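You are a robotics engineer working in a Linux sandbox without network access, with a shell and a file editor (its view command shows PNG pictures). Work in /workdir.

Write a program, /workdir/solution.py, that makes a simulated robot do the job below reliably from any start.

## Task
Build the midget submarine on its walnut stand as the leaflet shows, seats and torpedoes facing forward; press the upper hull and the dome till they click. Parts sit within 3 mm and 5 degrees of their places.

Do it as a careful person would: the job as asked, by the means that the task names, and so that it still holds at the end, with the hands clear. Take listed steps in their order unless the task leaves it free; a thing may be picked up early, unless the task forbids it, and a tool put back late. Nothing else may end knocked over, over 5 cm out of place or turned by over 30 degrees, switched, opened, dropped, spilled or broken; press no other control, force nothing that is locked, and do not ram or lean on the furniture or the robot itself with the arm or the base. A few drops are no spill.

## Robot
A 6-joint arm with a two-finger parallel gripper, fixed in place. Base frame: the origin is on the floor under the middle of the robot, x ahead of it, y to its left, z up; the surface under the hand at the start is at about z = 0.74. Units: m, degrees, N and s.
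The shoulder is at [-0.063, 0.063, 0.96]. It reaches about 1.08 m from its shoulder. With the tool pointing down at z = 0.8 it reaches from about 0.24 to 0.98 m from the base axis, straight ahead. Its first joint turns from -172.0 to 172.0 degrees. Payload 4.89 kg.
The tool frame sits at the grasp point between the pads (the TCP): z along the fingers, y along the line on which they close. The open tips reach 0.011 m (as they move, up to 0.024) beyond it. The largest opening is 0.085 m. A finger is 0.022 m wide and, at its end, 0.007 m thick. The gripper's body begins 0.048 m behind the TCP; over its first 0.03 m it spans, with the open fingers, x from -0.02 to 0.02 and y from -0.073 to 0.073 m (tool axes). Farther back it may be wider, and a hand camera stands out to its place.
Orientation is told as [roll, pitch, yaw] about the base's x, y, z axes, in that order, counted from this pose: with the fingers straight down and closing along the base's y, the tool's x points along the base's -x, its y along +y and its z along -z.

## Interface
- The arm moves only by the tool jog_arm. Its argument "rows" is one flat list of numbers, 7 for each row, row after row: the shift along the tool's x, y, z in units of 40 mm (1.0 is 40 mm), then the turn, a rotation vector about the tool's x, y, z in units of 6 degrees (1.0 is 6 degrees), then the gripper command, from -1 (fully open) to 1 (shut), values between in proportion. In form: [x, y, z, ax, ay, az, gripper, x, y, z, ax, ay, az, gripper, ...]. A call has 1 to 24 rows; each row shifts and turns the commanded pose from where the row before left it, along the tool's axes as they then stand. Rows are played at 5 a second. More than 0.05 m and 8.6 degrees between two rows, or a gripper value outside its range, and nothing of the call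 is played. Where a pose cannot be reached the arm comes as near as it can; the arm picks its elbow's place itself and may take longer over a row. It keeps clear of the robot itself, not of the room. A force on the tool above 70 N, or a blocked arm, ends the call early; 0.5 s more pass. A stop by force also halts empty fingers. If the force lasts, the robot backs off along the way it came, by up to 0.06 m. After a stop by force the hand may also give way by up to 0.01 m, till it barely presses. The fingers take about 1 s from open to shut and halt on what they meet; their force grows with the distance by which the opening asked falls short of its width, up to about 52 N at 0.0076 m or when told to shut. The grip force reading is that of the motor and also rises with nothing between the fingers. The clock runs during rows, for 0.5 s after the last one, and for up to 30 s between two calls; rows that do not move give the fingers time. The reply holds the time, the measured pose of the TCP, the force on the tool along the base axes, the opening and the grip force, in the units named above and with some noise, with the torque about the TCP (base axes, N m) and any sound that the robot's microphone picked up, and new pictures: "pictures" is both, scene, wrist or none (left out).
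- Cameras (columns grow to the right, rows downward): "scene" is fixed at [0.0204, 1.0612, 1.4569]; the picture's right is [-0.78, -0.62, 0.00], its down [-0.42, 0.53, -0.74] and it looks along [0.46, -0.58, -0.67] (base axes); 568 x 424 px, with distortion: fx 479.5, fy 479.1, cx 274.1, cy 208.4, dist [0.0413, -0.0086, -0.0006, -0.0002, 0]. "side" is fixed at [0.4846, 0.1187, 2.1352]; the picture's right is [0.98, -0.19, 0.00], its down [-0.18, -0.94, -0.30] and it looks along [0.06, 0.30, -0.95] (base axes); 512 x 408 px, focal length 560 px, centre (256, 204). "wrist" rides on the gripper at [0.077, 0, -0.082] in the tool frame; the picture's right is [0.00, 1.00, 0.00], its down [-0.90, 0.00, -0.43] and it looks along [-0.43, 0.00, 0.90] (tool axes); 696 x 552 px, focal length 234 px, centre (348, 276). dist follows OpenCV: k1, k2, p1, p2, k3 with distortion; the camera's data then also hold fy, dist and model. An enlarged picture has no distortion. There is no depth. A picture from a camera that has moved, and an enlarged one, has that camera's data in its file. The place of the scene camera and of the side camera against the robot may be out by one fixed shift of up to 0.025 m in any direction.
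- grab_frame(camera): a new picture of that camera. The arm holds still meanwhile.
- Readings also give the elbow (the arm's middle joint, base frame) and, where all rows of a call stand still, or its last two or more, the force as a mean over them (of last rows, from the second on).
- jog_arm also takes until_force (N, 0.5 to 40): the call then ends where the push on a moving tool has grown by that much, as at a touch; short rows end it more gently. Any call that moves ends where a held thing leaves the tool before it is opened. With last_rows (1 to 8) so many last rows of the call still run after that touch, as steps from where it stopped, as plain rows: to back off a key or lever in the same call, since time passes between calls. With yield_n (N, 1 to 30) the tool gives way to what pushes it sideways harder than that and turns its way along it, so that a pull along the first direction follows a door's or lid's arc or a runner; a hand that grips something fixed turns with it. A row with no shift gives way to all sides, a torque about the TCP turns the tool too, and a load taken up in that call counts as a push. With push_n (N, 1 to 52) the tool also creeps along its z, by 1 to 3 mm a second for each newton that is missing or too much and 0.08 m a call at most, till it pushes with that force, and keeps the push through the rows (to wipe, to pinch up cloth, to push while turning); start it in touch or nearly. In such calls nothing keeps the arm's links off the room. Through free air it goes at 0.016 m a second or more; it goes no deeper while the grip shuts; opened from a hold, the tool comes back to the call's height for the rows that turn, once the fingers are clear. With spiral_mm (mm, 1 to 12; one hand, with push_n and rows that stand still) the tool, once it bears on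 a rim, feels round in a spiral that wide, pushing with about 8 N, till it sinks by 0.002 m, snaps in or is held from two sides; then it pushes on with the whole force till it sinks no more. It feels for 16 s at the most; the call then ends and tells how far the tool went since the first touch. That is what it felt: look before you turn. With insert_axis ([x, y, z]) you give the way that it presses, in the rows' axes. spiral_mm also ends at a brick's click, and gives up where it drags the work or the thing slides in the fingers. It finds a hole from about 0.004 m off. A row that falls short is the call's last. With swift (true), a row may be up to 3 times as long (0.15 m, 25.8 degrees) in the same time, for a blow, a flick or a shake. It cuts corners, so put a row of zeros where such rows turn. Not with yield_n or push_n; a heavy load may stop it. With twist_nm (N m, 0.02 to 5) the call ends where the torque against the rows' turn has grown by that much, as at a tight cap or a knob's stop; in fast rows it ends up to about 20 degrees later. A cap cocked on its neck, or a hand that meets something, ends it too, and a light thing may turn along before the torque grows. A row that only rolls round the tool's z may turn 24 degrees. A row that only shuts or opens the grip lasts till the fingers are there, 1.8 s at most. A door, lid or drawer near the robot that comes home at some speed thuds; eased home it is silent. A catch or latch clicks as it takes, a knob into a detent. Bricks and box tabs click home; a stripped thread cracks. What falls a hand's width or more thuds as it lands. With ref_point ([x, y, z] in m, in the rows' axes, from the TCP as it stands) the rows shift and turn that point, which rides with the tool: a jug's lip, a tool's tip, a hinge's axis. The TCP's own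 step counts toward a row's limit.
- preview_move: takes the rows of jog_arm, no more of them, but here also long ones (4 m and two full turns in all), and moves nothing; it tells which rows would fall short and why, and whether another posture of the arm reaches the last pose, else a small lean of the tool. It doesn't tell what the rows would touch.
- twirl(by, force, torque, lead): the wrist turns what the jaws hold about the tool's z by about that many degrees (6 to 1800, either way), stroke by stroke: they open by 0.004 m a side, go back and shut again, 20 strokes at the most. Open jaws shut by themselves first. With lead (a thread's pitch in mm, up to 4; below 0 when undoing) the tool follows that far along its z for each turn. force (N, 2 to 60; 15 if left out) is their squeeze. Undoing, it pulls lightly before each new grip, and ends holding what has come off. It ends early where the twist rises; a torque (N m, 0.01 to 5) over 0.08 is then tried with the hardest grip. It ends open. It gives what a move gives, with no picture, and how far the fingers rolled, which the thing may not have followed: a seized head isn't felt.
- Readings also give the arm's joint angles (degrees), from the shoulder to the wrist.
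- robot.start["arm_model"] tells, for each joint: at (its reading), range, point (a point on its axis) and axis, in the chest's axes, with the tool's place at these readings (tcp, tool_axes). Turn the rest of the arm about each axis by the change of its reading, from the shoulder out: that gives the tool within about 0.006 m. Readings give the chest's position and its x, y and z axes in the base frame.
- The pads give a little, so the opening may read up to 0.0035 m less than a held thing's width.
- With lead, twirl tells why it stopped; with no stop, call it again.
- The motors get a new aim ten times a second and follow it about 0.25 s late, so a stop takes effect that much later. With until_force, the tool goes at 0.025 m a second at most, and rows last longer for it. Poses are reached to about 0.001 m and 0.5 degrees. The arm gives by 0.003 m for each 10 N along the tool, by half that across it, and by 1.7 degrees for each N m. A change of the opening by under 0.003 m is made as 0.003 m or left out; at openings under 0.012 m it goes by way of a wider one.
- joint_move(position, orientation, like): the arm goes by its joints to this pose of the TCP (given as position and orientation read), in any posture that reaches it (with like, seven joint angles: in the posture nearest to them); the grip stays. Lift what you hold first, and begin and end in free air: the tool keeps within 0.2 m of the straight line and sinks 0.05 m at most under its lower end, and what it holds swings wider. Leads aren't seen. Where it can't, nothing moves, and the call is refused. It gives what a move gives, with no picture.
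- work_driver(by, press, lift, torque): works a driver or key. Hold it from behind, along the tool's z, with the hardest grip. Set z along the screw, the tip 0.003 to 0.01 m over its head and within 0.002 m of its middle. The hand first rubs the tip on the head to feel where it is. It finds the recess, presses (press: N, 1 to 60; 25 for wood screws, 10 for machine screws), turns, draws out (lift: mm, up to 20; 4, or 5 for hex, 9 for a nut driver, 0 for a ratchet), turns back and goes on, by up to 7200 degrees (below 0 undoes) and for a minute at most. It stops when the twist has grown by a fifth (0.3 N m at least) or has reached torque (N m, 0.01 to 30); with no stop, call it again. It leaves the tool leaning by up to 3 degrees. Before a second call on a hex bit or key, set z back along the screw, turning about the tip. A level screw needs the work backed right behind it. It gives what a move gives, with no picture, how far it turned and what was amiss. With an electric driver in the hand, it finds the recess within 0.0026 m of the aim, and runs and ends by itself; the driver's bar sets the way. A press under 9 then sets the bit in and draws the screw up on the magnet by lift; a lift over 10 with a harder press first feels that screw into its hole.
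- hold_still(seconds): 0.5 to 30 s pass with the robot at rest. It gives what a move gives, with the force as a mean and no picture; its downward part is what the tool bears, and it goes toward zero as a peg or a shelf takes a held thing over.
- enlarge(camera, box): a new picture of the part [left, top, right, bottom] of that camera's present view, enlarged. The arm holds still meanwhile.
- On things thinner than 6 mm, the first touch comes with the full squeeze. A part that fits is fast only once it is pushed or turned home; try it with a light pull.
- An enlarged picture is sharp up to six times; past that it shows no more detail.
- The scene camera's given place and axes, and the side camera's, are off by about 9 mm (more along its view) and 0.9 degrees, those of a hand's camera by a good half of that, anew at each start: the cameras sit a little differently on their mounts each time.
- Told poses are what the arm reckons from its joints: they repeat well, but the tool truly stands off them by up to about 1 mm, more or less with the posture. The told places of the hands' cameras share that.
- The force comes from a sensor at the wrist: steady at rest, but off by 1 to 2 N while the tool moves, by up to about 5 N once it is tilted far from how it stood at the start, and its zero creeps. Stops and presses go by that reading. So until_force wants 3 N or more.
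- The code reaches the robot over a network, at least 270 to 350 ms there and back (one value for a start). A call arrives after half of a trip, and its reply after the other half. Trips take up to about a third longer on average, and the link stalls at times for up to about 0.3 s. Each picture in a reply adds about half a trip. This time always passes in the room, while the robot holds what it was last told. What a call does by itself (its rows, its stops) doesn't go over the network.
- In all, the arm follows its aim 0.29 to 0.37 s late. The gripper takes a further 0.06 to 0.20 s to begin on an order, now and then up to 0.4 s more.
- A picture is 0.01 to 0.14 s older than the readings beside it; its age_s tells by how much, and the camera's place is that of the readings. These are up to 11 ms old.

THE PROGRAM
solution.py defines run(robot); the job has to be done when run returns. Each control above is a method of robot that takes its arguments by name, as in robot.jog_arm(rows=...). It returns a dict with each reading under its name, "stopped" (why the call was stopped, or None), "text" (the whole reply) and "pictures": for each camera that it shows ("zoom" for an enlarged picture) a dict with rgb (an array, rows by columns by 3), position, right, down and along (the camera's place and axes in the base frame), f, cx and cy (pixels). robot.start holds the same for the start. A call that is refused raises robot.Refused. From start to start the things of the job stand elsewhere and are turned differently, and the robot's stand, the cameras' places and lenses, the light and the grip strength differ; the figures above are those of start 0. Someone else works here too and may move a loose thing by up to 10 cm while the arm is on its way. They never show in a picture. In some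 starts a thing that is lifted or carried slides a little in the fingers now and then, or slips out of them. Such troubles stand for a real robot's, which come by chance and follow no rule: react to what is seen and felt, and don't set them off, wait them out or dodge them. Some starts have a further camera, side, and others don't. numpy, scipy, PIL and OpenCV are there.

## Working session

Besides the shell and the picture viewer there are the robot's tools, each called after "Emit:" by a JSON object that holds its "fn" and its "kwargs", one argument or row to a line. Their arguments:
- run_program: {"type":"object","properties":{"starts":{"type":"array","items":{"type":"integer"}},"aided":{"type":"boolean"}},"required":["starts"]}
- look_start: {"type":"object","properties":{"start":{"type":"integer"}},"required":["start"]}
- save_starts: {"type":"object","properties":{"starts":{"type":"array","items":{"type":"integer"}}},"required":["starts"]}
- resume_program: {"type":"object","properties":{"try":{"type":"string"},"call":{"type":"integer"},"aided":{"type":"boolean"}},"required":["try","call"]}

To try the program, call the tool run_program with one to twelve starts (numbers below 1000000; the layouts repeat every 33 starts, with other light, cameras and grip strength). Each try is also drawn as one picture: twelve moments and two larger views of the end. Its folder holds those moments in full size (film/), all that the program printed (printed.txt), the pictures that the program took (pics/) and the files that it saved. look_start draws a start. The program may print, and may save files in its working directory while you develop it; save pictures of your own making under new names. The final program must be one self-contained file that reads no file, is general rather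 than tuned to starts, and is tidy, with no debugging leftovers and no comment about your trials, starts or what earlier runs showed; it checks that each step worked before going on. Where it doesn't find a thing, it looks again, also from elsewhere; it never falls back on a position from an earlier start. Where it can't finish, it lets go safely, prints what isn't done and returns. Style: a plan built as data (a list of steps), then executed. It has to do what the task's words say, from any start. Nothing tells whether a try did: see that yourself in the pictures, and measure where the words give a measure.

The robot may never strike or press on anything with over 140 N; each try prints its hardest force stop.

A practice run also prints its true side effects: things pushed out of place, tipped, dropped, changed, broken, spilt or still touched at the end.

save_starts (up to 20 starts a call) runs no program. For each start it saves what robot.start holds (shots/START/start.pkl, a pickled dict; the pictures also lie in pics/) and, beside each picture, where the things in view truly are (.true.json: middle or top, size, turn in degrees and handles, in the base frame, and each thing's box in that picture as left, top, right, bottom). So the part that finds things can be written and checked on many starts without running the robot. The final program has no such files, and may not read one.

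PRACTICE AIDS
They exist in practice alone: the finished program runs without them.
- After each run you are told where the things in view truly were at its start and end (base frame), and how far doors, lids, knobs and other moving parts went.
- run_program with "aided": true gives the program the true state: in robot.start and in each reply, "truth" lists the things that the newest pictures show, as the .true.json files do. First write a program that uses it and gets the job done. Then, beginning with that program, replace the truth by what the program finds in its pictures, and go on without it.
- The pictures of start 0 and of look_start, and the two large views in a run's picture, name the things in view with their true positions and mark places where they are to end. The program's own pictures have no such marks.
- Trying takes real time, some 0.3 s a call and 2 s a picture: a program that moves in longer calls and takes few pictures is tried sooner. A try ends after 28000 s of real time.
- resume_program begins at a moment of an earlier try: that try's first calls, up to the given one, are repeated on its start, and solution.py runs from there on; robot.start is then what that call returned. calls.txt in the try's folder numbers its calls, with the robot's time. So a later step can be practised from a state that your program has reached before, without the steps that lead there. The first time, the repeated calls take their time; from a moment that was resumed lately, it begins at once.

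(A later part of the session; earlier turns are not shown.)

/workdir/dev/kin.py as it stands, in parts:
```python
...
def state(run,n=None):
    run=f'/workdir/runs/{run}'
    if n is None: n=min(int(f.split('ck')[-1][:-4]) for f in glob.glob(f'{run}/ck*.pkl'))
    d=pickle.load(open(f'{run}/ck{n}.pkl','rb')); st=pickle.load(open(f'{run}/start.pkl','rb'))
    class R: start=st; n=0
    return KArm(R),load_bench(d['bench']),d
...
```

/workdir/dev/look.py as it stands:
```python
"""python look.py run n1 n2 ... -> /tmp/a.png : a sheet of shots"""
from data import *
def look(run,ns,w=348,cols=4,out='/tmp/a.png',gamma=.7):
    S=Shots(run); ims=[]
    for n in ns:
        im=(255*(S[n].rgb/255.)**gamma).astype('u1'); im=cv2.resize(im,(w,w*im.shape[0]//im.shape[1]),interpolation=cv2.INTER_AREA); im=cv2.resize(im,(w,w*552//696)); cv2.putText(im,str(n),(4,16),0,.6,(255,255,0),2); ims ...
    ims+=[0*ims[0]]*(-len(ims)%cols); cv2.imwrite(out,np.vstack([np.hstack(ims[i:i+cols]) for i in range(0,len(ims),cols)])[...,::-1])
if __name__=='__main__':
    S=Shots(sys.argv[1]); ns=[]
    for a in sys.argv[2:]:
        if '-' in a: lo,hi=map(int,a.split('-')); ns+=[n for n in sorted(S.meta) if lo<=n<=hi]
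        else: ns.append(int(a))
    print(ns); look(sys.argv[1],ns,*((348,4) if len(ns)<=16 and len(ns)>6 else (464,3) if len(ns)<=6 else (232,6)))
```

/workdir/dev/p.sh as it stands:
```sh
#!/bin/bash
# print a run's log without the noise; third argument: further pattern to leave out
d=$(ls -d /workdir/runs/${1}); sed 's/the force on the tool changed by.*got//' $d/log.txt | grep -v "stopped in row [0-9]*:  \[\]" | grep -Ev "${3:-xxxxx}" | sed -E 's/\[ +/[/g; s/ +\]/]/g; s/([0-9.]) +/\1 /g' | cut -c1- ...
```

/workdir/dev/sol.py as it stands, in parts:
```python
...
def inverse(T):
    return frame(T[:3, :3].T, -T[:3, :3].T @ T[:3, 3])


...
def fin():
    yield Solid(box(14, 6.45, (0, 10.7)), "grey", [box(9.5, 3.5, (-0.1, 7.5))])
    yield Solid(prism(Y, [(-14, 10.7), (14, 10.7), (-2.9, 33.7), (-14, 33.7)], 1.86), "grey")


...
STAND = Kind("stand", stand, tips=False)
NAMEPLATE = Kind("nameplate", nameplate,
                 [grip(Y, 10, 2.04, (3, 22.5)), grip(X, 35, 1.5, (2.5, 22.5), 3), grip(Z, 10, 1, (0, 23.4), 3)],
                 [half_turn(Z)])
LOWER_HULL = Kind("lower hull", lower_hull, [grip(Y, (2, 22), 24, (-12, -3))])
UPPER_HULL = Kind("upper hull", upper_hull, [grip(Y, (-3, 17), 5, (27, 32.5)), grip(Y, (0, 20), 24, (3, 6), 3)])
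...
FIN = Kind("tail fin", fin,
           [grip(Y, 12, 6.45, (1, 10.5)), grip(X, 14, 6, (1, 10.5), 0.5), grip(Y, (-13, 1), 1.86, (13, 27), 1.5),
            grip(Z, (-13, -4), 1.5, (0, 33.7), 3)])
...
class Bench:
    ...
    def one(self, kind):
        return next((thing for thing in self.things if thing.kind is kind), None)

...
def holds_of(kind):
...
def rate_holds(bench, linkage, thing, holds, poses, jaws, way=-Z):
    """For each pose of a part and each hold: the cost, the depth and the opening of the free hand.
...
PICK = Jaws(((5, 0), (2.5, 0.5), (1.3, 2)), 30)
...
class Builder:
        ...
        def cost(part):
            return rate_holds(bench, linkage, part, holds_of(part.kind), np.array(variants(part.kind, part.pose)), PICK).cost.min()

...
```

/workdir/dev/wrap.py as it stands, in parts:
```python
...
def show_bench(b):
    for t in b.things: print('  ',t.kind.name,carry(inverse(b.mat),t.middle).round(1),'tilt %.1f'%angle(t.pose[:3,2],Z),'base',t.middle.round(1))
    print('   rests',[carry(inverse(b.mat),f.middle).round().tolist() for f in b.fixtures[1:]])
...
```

```bash
cd /workdir; dev/p.sh 029_start3303 200 | awk '/tail fin: it slipped/{f=1} f' | head -12; dev/p.sh 029_start3326 250 | awk '/before upper hull/{f=1} /before tail fin/{f=0} f' | grep -v "^    square\|^  press\|RESULT\|measure [^u]"
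```

```text
tail fin: it slipped out of the fingers
    seek tail fin 0.95 [7. -39. 5.] tilt 101
    align whole #564: t[-0.06 -0.06 -0.] r[0. -0. 0.03] sup 0.75 len 2104
  stock taken t=1293 cpu=215
== checkpoint 564 before tail fin t=1293 cpu=215 mem=1226
    measure tail fin #573: t[-0. -0. 0.] r[0. -0. 0.] sup 0.87 len 211
tail fin: there is no way to hold it
    align whole #613: t[-0.06 -0.19 0.] r[0. -0. -0.02] sup 0.70 len 2224
  stock taken t=1412 cpu=255
    measure lower hull #621: t[0.03 0.3 -0.04] r[-0.11 0.05 0.09] sup 0.72 len 1010
    square nameplate #621: t[0.15 0.24 0.03] r[-0. 0. -0.3] sup 0.92 len 152
  RESULT nameplate square t[0.15 0.24 0.03] r[-0. 0. -0.3] 0.92/152
== checkpoint 510 before upper hull t=1253 cpu=246 mem=1220
    measure upper hull #514: t[0. 0. 0.] r[0. -0. 0.] sup 0.65 len 1182
TAKE upper hull final 1 cost 0.6 w 10.0 open 20/16 tilt 0>0 tip [7. 0. 27.4] axis [0. -1. 0.] #514 t=1279
    sight upper hull #517: t[-0.05 -0.31 0.01] r[0. -0. 0.02] sup 0.56 len 1100
    held: op 10.0 f 40.2
    load #522 t[0.3 -0.09 -0.02] r[0.01 -0.17 0.01] 0.36/191 | t[0.03 -0.07 -0.53] r[-0.02 -0.05 -0.08] 0.39/194 | t[0.24 -0.03 -0.43] r[0.06 -0.42 -0.] 0.35/197 |
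upper hull: the upper hull has shifted in the fingers
    load #524 t[0.36 -0.1 -0.03] r[0.01 -0.18 0.02] 0.41/191 | t[0.1 -0.08 -0.51] r[0.04 -0.17 -0.01] 0.40/192 | t[0.16 -0.04 -0.35] r[0.08 -0.29 0.] 0.36/194 |
    align whole #571: t[-0.2 -0.07 0.] r[0. 0. 0.01] sup 0.57 len 3629
  stock taken t=1387 cpu=260
== checkpoint 580 before upper hull t=1412 cpu=280 mem=1220
    measure upper hull #584: t[-0.01 -0. -0.02] r[0.02 -0.01 0.01] sup 0.65 len 1187
TAKE upper hull final 1 cost 0.6 w 10.0 open 20/16 tilt 0>0 tip [7. 0. 27.4] axis [0. -1. 0.] #584 t=1439
    sight upper hull #587: t[0.24 -0.44 -0.] r[-0. 0. -0.02] sup 0.55 len 1086
    held: op 10.0 f 39.8
    load #592 t[0.21 -0.14 -0.03] r[0. -0.24 0.] 0.32/197 | t[0.17 -0.13 -0.32] r[0.03 -0.3 -0.] 0.37/192 | t[0.18 -0.08 -0.27] r[0.02 -0.32 -0.02] 0.31/192 |
upper hull: the upper hull has shifted in the fingers
    load #594 t[0.11 -0.1 -0.01] r[0. -0.09 0.01] 0.32/194 | t[0.11 -0.08 -0.34] r[0.02 -0.19 0.01] 0.34/192 | t[0.15 -0.06 -0.36] r[0.02 -0.26 -0.] 0.33/188 |
    align whole #637: t[0.4 0.03 -0.] r[0. 0. 0.01] sup 0.60 len 3655
  stock taken t=1541 cpu=294
== checkpoint 645 before upper hull t=1559 cpu=314 mem=1220
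    measure upper hull #649: t[0. 0. -0.] r[0. -0. 0.] sup 0.65 len 1184
TAKE upper hull final 1 cost 0.6 w 10.0 open 20/16 tilt 0>0 tip [7. 0. 27.4] axis [0. -1. 0.] #649 t=1586
    sight upper hull #652: t[0.12 -0.26 -0.] r[-0. 0. -0.03] sup 0.56 len 1096
   #655 jog_arm t=1603.3 {'until_force': 8.0} 8 [523.1 331.9 831.] [0.0, 0.4, 131.7] F [0.6, -0.8, 0.0] M [0.12, 0.08, -0.02] op 0.0008 0.1 | stopped in row 8: the held thing left the tool; the commanded pose is now the measured one [] 
upper hull: it slipped out of the fingers
    seek upper hull 0.59 [169. -122. 17.] tilt 0
    align whole #698: t[0.12 -0.2 -0.] r[-0. 0. -0.01] sup 0.61 len 3671
  stock taken t=1679 cpu=329
== checkpoint 707 before upper hull t=1701 cpu=348 mem=1220
    measure upper hull #711: t[-0. 0. 0.] r[0. 0. -0.] sup 0.70 len 940
TAKE upper hull final 1 cost 0.7 w 10.0 open 20/16 tilt 0>0 tip [7. 0. 27.4] axis [0. -1. 0.] #711 t=1727
    sight upper hull #713: t[-0.12 -0.06 0.01] r[0. 0. 0.1] sup 0.56 len 1100
    held: op 10.0 f 40.7
    load #718 t[0.11 -0.09 -0.03] r[-0. -0.22 -0.] 0.34/191 | t[0.13 -0.05 -0.] r[-0.01 -0.24 -0.03] 0.36/192 | t[0.22 -0.06 -0.04] r[-0.02 -0.38 -0.03] 0.35/189 |
upper hull: the upper hull has shifted in the fingers
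    load #720 t[0.14 -0.19 -0.03] r[-0.01 -0.21 -0.] 0.37/191 | t[0.12 -0.16 -0.09] r[-0.05 -0.21 -0.02] 0.36/194 | t[0.15 -0.23 -0.15] r[-0.08 -0.27 -0.] 0.42/195 |
    align whole #767: t[-0.08 0.01 0.] r[0. 0. 0.03] sup 0.62 len 3543
  stock taken t=1832 cpu=361
== checkpoint 775 before upper hull t=1849 cpu=374 mem=1220
    measure upper hull #779: t[-0. -0. -0.] r[-0. -0. -0.] sup 0.70 len 935
TAKE upper hull final 1 cost 1.4 w 10.0 open 20/16 tilt 0>0 tip [7. 0. 27.4] axis [0. 1. 0.] #779 t=1870
    sight upper hull #781: t[-0.01 0.01 0.01] r[0. 0. 0.07] sup 0.54 len 1051
    held: op 10.0 f 40.2
    load #786 t[0.05 -0.1 0.02] r[0.01 0.12 0.] 0.47/172 | t[-0.09 -0.01 0.51] r[0.05 0.15 0.02] 0.49/162 | t[-0.14 -0.01 0.44] r[0.05 0.24 0.02] 0.49/166 |
    sight lower hull #787: t[0.26 0.01 0.] r[0. 0. -0.05] sup 0.60 len 511
  in 1.0 t[-0.04 0.38 1.22] r[0.01 0.1 -0.19] #796
   #805 ODD ['heard: snap'] ['heard']
    align whole #813: t[-0.25 0.45 0.] r[-0. 0. -0.01] sup 0.63 len 1107
    measure upper hull #813: t[-0.29 0.24 -1.08] r[-0.28 -0.16 0.24] sup 0.65 len 1068
```

```bash
cd /workdir; dev/p.sh 029_start3329 220 | awk '/before aft battery/{f=1} /before bow casing/{f=0} f' | grep -v "^    square\|^  press\|^    held\|^    align" | grep -B4 -A2 "^[a-z]" | cut -c1-190;  dev/p.sh 029_start3300 250 | grep -B5 -A3 "^dome\|^upper hull: the"
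```

```text
    measure battery #226: t[-0. 0. -0.01] r[0.02 0.01 -0.] sup 0.81 len 395
TAKE battery final 1 cost -0.0 w 25.2 open 35/31 tilt 0>0 tip [-0. -0. 12.7] axis [0. -1. 0.] #226 t=527
    sight battery #228: t[0.01 0.15 -0.] r[0. 0. -0.06] sup 0.06 len 367
    sight whole #229: t[-0.01 0.29 0.] r[0. 0. -0.02] sup 0.09 len 367
aft battery: the battery is not where it was
    seek battery 0.97 [-299. 89. 13.] tilt 0
    seek seat 0.46 [-332. -283. 7.] tilt 79
--
    sight lower hull #331: t[0.16 -0.42 0.] r[-0. 0. 0.1] sup 0.65 len 304
  in -2.1 t[0.32 -0.29 -2.11] r[-0.36 0.05 0.08] #333
  RESULT seat square t[0.03 -0.19 -0.6] r[-0. 0. 0.23] 0.73/214
== checkpoint 339 before fore seat t=800 cpu=164 mem=1217
fore seat: the seat is not where it was
    seek seat 0.31 [355. -257. 8.] tilt 166
  stock taken t=898 cpu=180
== checkpoint 390 before fore seat t=898 cpu=180 mem=1217
fore seat: the seat is not where it was
    seek seat 0.39 [-379. -256. 24.] tilt 166
    seek bulkhead 0.38 [-255. 150. 16.] tilt 2
  stock taken t=1006 cpu=201
== checkpoint 441 before fore seat t=1006 cpu=201 mem=1217
fore seat: the seat is not where it was
    seek seat 0.89 [-183. -12. 15.] tilt 0
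  stock taken t=1102 cpu=216
--
    sight upper hull #630: t[-0.44 -0.67 -0.] r[0. 0. -0.14] sup 0.69 len 122
  in -2.3 t[-0.05 0.3 -1.62] r[-0.28 -0. 0.08] #638
    measure tail fin #644: t[-0.33 0.15 -0.4] r[1.11 -1.57 -0.57] sup 0.78 len 186
  RESULT tail fin FREE t[1.65 1.31 -2.01] r[0.82 -1.57 -1.01] 0.78/186
tail fin: it does not sit in its place
  stock taken t=1548 cpu=277
== checkpoint 686 before tail fin t=1548 cpu=277 mem=1217
--
    sight tail fin #696: t[0.23 -0.29 -0.01] r[0. 0. 0.14] sup 0.60 len 161
    load #701 t[-0.09 -0.41 0.01] r[0.02 -0.15 0.01] 0.70/38 | t[0.08 -0.38 0.14] r[0.17 -0.55 0.27] 0.75/38 | t[0.12 -0.34 0.17] r[0.14 -0.9 0.09] 0.77/38 |
    sight upper hull #702: t[0.21 -0.85 -0.] r[0. 0. -0.09] sup 0.20 len 119
    sight whole #703: t[0.19 0.14 -0.] r[-0. -0. 0.05] sup 0.33 len 392
tail fin: the upper hull is not where it was
    load #706 t[0.05 0.01 -0.] r[0.01 0.06 0.01] 0.86/38 | t[-0.01 0.02 -0.04] r[0.03 0.06 0.03] 0.87/38 | t[-0.02 0.02 -0.05] r[0.03 0.18 0.04] 0.88/38 |
  stock taken t=1678 cpu=294
== checkpoint 382 before upper hull t=877 cpu=161 mem=1217
    measure upper hull #386: t[0. -0. -0.] r[-0. 0. 0.] sup 0.77 len 1086
TAKE upper hull final 1 cost 0.6 w 10.0 open 20/16 tilt 0>0 tip [7. 0. 27.4] axis [0. 1. 0.] #386 t=895
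    sight upper hull #388: t[-0.05 -0.61 -0.] r[0. 0. 0.21] sup 0.18 len 903
    sight whole #389: t[0.03 0.17 0.] r[-0. -0. -0.3] sup 0.15 len 914
upper hull: the upper hull is not where it was
    seek upper hull 0.63 [68. -127. 17.] tilt 0
    align whole #433: t[-0.25 0.11 -0.] r[-0. -0. 0.01] sup 0.63 len 3710
  stock taken t=987 cpu=180
--
    measure dome #653: t[-0.03 -0.03 0.01] r[-0.1 0.12 -1.68] sup 0.86 len 130
TAKE dome final 1 cost -0.1 w 21.8 open 32/28 tilt 3>0 tip [0. -0. 1.5] axis [0. -1. 0.] #653 t=1517
    sight dome #655: t[-0.09 -0.26 0.01] r[0. 0. 0.01] sup 0.89 len 139
    held: op 21.6 f 30.3
    SLID t[0. -0.07 2.42] r[0. 0.01 -0.] #660 t[-1.66 -0.03 0.07] r[0. -0.29 -0.] 0.85/67 | t[0. -0.07 2.42] r[0. 0.01 -0.] 0.96/66 | t[0.01 -0.06 2.41] r[0.01 -0.02 -0.] 0.96/66 |
dome: it has slid too far in the fingers
    load #662 t[0.01 0.1 0.] r[-0. -0. -0.] 0.95/67 | t[0. 0.1 -0.01] r[-0.01 -0. -0.] 0.95/67 | t[0. 0.1 -0.02] r[-0.01 -0.04 -0.] 0.95/67 |
    align whole #706: t[-0.07 0.27 0.] r[-0. -0. -0.03] sup 0.65 len 2102
  stock taken t=1633 cpu=258
```

```bash
cd /workdir/dev; python look.py 029_start3303 565-573; cat > t17.py <<'EOF'
from kin import *
import sol
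arm,bench,d=state('029_start3303',621); fin=bench.one(FIN); print(inverse(bench.mat)@fin.pose)
h=holds_of(FIN); r=rate_holds(bench,arm.linkage,fin,h,fin.pose[None],PICK); print(r.cost.min(),len(h.width))
for left in (NAMEPLATE,STAND,LOWER_HULL,UPPER_HULL):
    t=bench.one(left); bench.things.remove(t); r=rate_holds(bench,arm.linkage,fin,h,fin.pose[None],PICK); print(left.name,r.cost.min()); bench.things.append(t)
show_bench(bench)
EOF
python t17.py
```

```text
[566, 568, 570, 573]
[[ -0.1   -0.19   0.98  -9.2 ]
 [ -0.99   0.02  -0.1  -37.35]
 [ -0.    -0.98  -0.19   8.46]
 [  0.     0.     0.     1.  ]]
inf 498
nameplate inf
stand inf
lower hull inf
upper hull inf
   torpedo [-111.3  150.4   14.9] tilt 0.1 base [583.5 727.3 764.7]
   torpedo [112.7 150.9  12.8] tilt 1.3 base [742.5 569.5 762.6]
   conning tower [380.4 -62.   19.3] tilt 0.2 base [781.6 229.7 769.1]
   propeller [232.2 -37.9  14.1] tilt 0.4 base [693.7 351.4 763.9]
   bow casing [343.4 168.5   6.6] tilt 0.8 base [918.2 419.  756.4]
   dome [290.2  34.    9.9] tilt 1.5 base [785.4 361.4 759.7]
   air mast [227.1 109.1  21.8] tilt 0.0 base [793.8 459.1 771.6]
   periscope [290.2  75.   34.9] tilt 0.1 base [814.4 390.4 784.7]
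   motor [-70.7  45.1  73.8] tilt 0.1 base [537.9 624.2 823.6]
   engine [-37.5  45.3  74.1] tilt 0.1 base [561.5 600.8 823.9]
   battery [63.3 45.7 72.7] tilt 0.1 base [633.2 529.9 822.5]
   battery [94.6 45.8 72.5] tilt 0.1 base [655.4 507.9 822.3]
   seat [ 2.2 45.3 73.3] tilt 0.1 base [589.6 572.8 823.2]
   seat [27.4 45.4 73.4] tilt 0.1 base [607.6 555.1 823.2]
   bulkhead [-13.9  45.6  75. ] tilt 0.1 base [578.4 584.4 824.8]
   bulkhead [43.7 45.5 74.9] tilt 0.1 base [619.1 543.6 824.7]
   tail fin [  7.3 -39.    5.2] tilt 101.0 base [533.7 509.6 755.1]
   nameplate [ 0.3 -7.8 30.9] tilt 0.0 base [550.8 536.5 780.7]
   stand [ 0.2 36.6 22.9] tilt 0.0 base [582.  568.1 772.7]
   lower hull [-7.1 45.3 57.6] tilt 0.1 base [583.1 579.4 807.4]
   upper hull [ 0.4 45.5 88. ] tilt 0.1 base [588.5 574.2 837.8]
   rests [[27.0, 316.0, 135.0], [152.0, -68.0, 4.0], [292.0, 77.0, 7.0], [347.0, 77.0, 7.0], [282.0, 127.0, 2.0], [-150.0, 141.0, 7.0], [-60.0, 142.0, 7.0], [74.0, 141.0, 7.0], [164.0, 141.0, 7.0], [-324.0, 153.0, 6.0], [-254.0, 153.0, 6.0], [282.0, 158.0, 4.0], [-233.0, -121.0, 4.0], [-123.0, -121.0, 4.0], [-233.0, -98.0, 6.0], [-123.0, -98.0, 4.0]]
```

View /tmp/a.png

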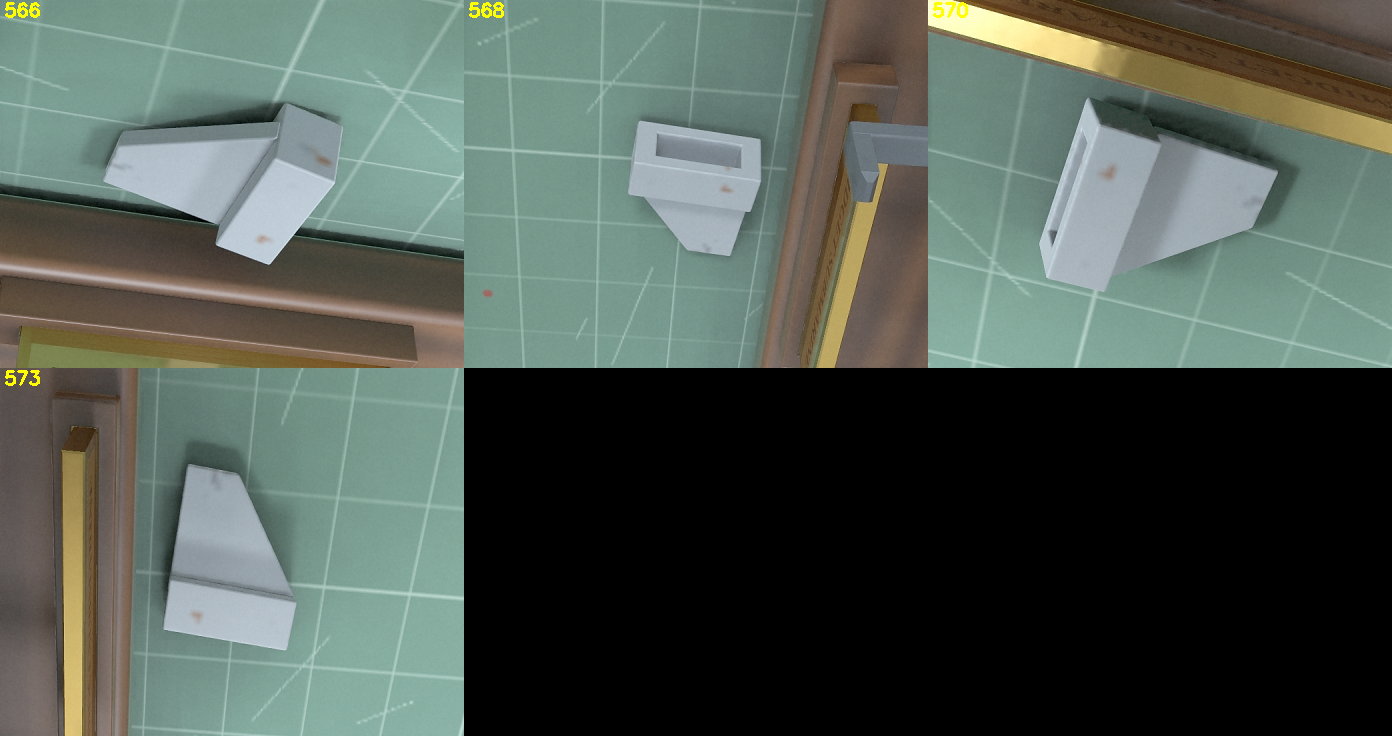

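```bash
cd /workdir; dev/p.sh 029_start3329 170 | awk '/before upper hull/{f=1} /before conning/{f=0} f' | grep -v "^    square\|^    held"; grep mem= runs/029_start3302/log.txt | head -5
```

```text
== checkpoint 584 before upper hull t=1333 cpu=257 mem=1217
    measure upper hull #588: t[0. -0. 0.] r[-0. 0. -0.] sup 0.74 len 1154
TAKE upper hull final 1 cost 0.6 w 10.0 open 20/16 tilt 0>0 tip [7. 0. 27.4] axis [0. 1. 0.] #588 t=1353
    sight upper hull #590: t[0.09 0.35 -0.01] r[-0. 0. 0.04] sup 0.58 len 917
    load #595 t[-0.02 0.13 -0.01] r[0.02 -0.01 -0.01] 0.60/174 | t[-0.01 0.19 -0.1] r[0.13 0.01 -0.04] 0.63/168 | t[-0.01 0.19 -0.1] r[0.13 0.02 -0.04] 0.63/168 |
    sight lower hull #596: t[-0.04 0.16 0.] r[-0. -0. 0.09] sup 0.70 len 543
  press 9 0.1:5 0.1:7 0.2:11 0.1:3 -0.0:1
  in 1.6 t[0.14 0.51 1.75] r[0.12 -0.09 -0.09] #602
   #611 ODD ['heard: snap'] ['heard']
  press 56 0.1:6 0.2:12 1.1:16 1.1:6 1.0:2
    align whole #618: t[0.09 0.08 -0.] r[0. 0. -0.08] sup 0.72 len 1143
  RESULT upper hull square t[0.02 -0.04 0.06] r[0. -0. -0.02] 0.72/1199
== checkpoint 618 before tail fin t=1420 cpu=263 mem=1217
    measure tail fin #622: t[-0. 0. -0.] r[-0. 0. -0.] sup 0.77 len 218
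TAKE tail fin final 1 cost -0.0 w 12.9 open 23/19 tilt 0>0 tip [0. -0. 0.7] axis [0. -1. 0.] #622 t=1429
    sight tail fin #624: t[-0.17 -0.31 0.02] r[0. 0. 0.07] sup 0.73 len 171
    load #629 t[0.15 -0.34 -0.] r[0.01 -0.15 0.01] 0.64/38 | t[0.03 -0.33 -0.15] r[0.13 -0.31 0.11] 0.67/38 | t[0.08 -0.31 -0.13] r[0.12 -0.77 0.06] 0.72/38 |
    sight upper hull #630: t[-0.44 -0.67 -0.] r[0. 0. -0.14] sup 0.69 len 122
  press 9 0.5:5 1.1:5 2.5:5 1.8:3 1.8:2
  in -2.3 t[-0.05 0.3 -1.62] r[-0.28 -0. 0.08] #638
    align whole #644: t[-2.03 0.34 -0.] r[-0. -0. 0.52] sup 0.51 len 117
    measure tail fin #644: t[-0.33 0.15 -0.4] r[1.11 -1.57 -0.57] sup 0.78 len 186
  RESULT tail fin FREE t[1.65 1.31 -2.01] r[0.82 -1.57 -1.01] 0.78/186
tail fin: it does not sit in its place
    align whole #686: t[-0.48 -0.15 0.] r[0. 0. 0.6] sup 0.46 len 2234
  stock taken t=1548 cpu=277
== checkpoint 686 before tail fin t=1548 cpu=277 mem=1217
    align whole #690: t[-2.74 -0.29 -0.] r[0. 0. -1.01] sup 0.49 len 157
    measure tail fin #690: t[0.13 0.32 -0.11] r[-0.24 0.03 0.17] sup 0.70 len 187
  RESULT tail fin FREE t[2.33 0.02 -2.12] r[0.59 -1.54 0.07] 0.70/187
    measure tail fin #694: t[-0. -0. -0.] r[-0. 0. -0.] sup 0.68 len 196
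TAKE tail fin final 1 cost 0.0 w 12.9 open 23/19 tilt 1>0 tip [0. -0. 2.8] axis [0. -1. 0.] #694 t=1569
    sight tail fin #696: t[0.23 -0.29 -0.01] r[0. 0. 0.14] sup 0.60 len 161
    load #701 t[-0.09 -0.41 0.01] r[0.02 -0.15 0.01] 0.70/38 | t[0.08 -0.38 0.14] r[0.17 -0.55 0.27] 0.75/38 | t[0.12 -0.34 0.17] r[0.14 -0.9 0.09] 0.77/38 |
    sight upper hull #702: t[0.21 -0.85 -0.] r[0. 0. -0.09] sup 0.20 len 119
    sight whole #703: t[0.19 0.14 -0.] r[-0. -0. 0.05] sup 0.33 len 392
tail fin: the upper hull is not where it was
    load #706 t[0.05 0.01 -0.] r[0.01 0.06 0.01] 0.86/38 | t[-0.01 0.02 -0.04] r[0.03 0.06 0.03] 0.87/38 | t[-0.02 0.02 -0.05] r[0.03 0.18 0.04] 0.88/38 |
    align whole #753: t[-0.6 -0.55 0.] r[-0. -0. 0.79] sup 0.51 len 2183
  stock taken t=1678 cpu=294
== checkpoint 753 before tail fin t=1678 cpu=294 mem=1217
    measure tail fin #757: t[-0. 0. -0.] r[-0. 0. -0.] sup 0.76 len 221
TAKE tail fin final 1 cost 0.0 w 12.9 open 23/19 tilt 0>0 tip [0. -0. 1.] axis [0. -1. 0.] #757 t=1688
    sight tail fin #759: t[-0.13 -0.24 0.02] r[-0. -0. -0.15] sup 0.81 len 171
    load #765 t[0.27 -0.28 -0.01] r[0.01 -0.13 0.] 0.65/38 | t[0.01 -0.25 -0.26] r[0.05 -0.12 -0.01] 0.66/38 | t[0.07 -0.25 -0.24] r[0.05 -0.68 -0.04] 0.71/38 |
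    sight upper hull #766: t[0.14 1.23 0.] r[-0. -0. 0.11] sup 0.56 len 122
  press 9 0.9:4 0.9:2
  in -2.4 t[-1.47 0.13 -2.36] r[0.21 -0.01 -0.09] #771
    align whole #777: t[-0.06 -1.25 -0.] r[0. 0. -0.65] sup 0.81 len 108
  RESULT tail fin square t[0.04 -0.07 -0.04] r[0. 0. -0.09] 0.71/187
== checkpoint 777 before bow casing t=1736 cpu=298 mem=1217
    measure bow casing #781: t[-0. 0. -0.] r[0.01 -0. -0.01] sup 0.78 len 249
TAKE bow casing final 1 cost 0.2 w 17.9 open 28/24 tilt 0>0 tip [-4. -0. 0.7] axis [0. 1. 0.] #781 t=1746
    sight bow casing #783: t[0.18 -0.3 0.01] r[0. 0. 0.12] sup 0.79 len 186
    load #789 t[-0.17 0.28 -0.01] r[-0. -0.04 0.01] 0.69/65 | t[-0.05 0.36 0.29] r[-0.03 0.54 0.16] 0.77/65 | t[-0.16 0.3 0.12] r[-0.04 1.11 0.05] 0.80/67 |
    sight upper hull #790: t[0. 0.09 0.] r[-0. -0. 0.] sup 0.56 len 49
  press 9 0.1:5 0.2:9 0.1:3 0.0:1
  in 0.2 t[-0.02 0.1 0.4] r[-0.1 0.09 -0.43] #797
    align whole #803: t[0.45 0.6 0.] r[0. 0. -0.12] sup 0.58 len 194
  RESULT bow casing square t[-0.16 -0.18 0.05] r[0. 0. -0.19] 0.73/232
== checkpoint 60 before nameplate t=120 cpu=48 mem=376
== checkpoint 85 before lower hull t=173 cpu=53 mem=1225
== checkpoint 122 before motor t=262 cpu=64 mem=1225
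== checkpoint 148 before engine t=332 cpu=75 mem=1225
== checkpoint 162 before engine t=376 cpu=88 mem=1225
```

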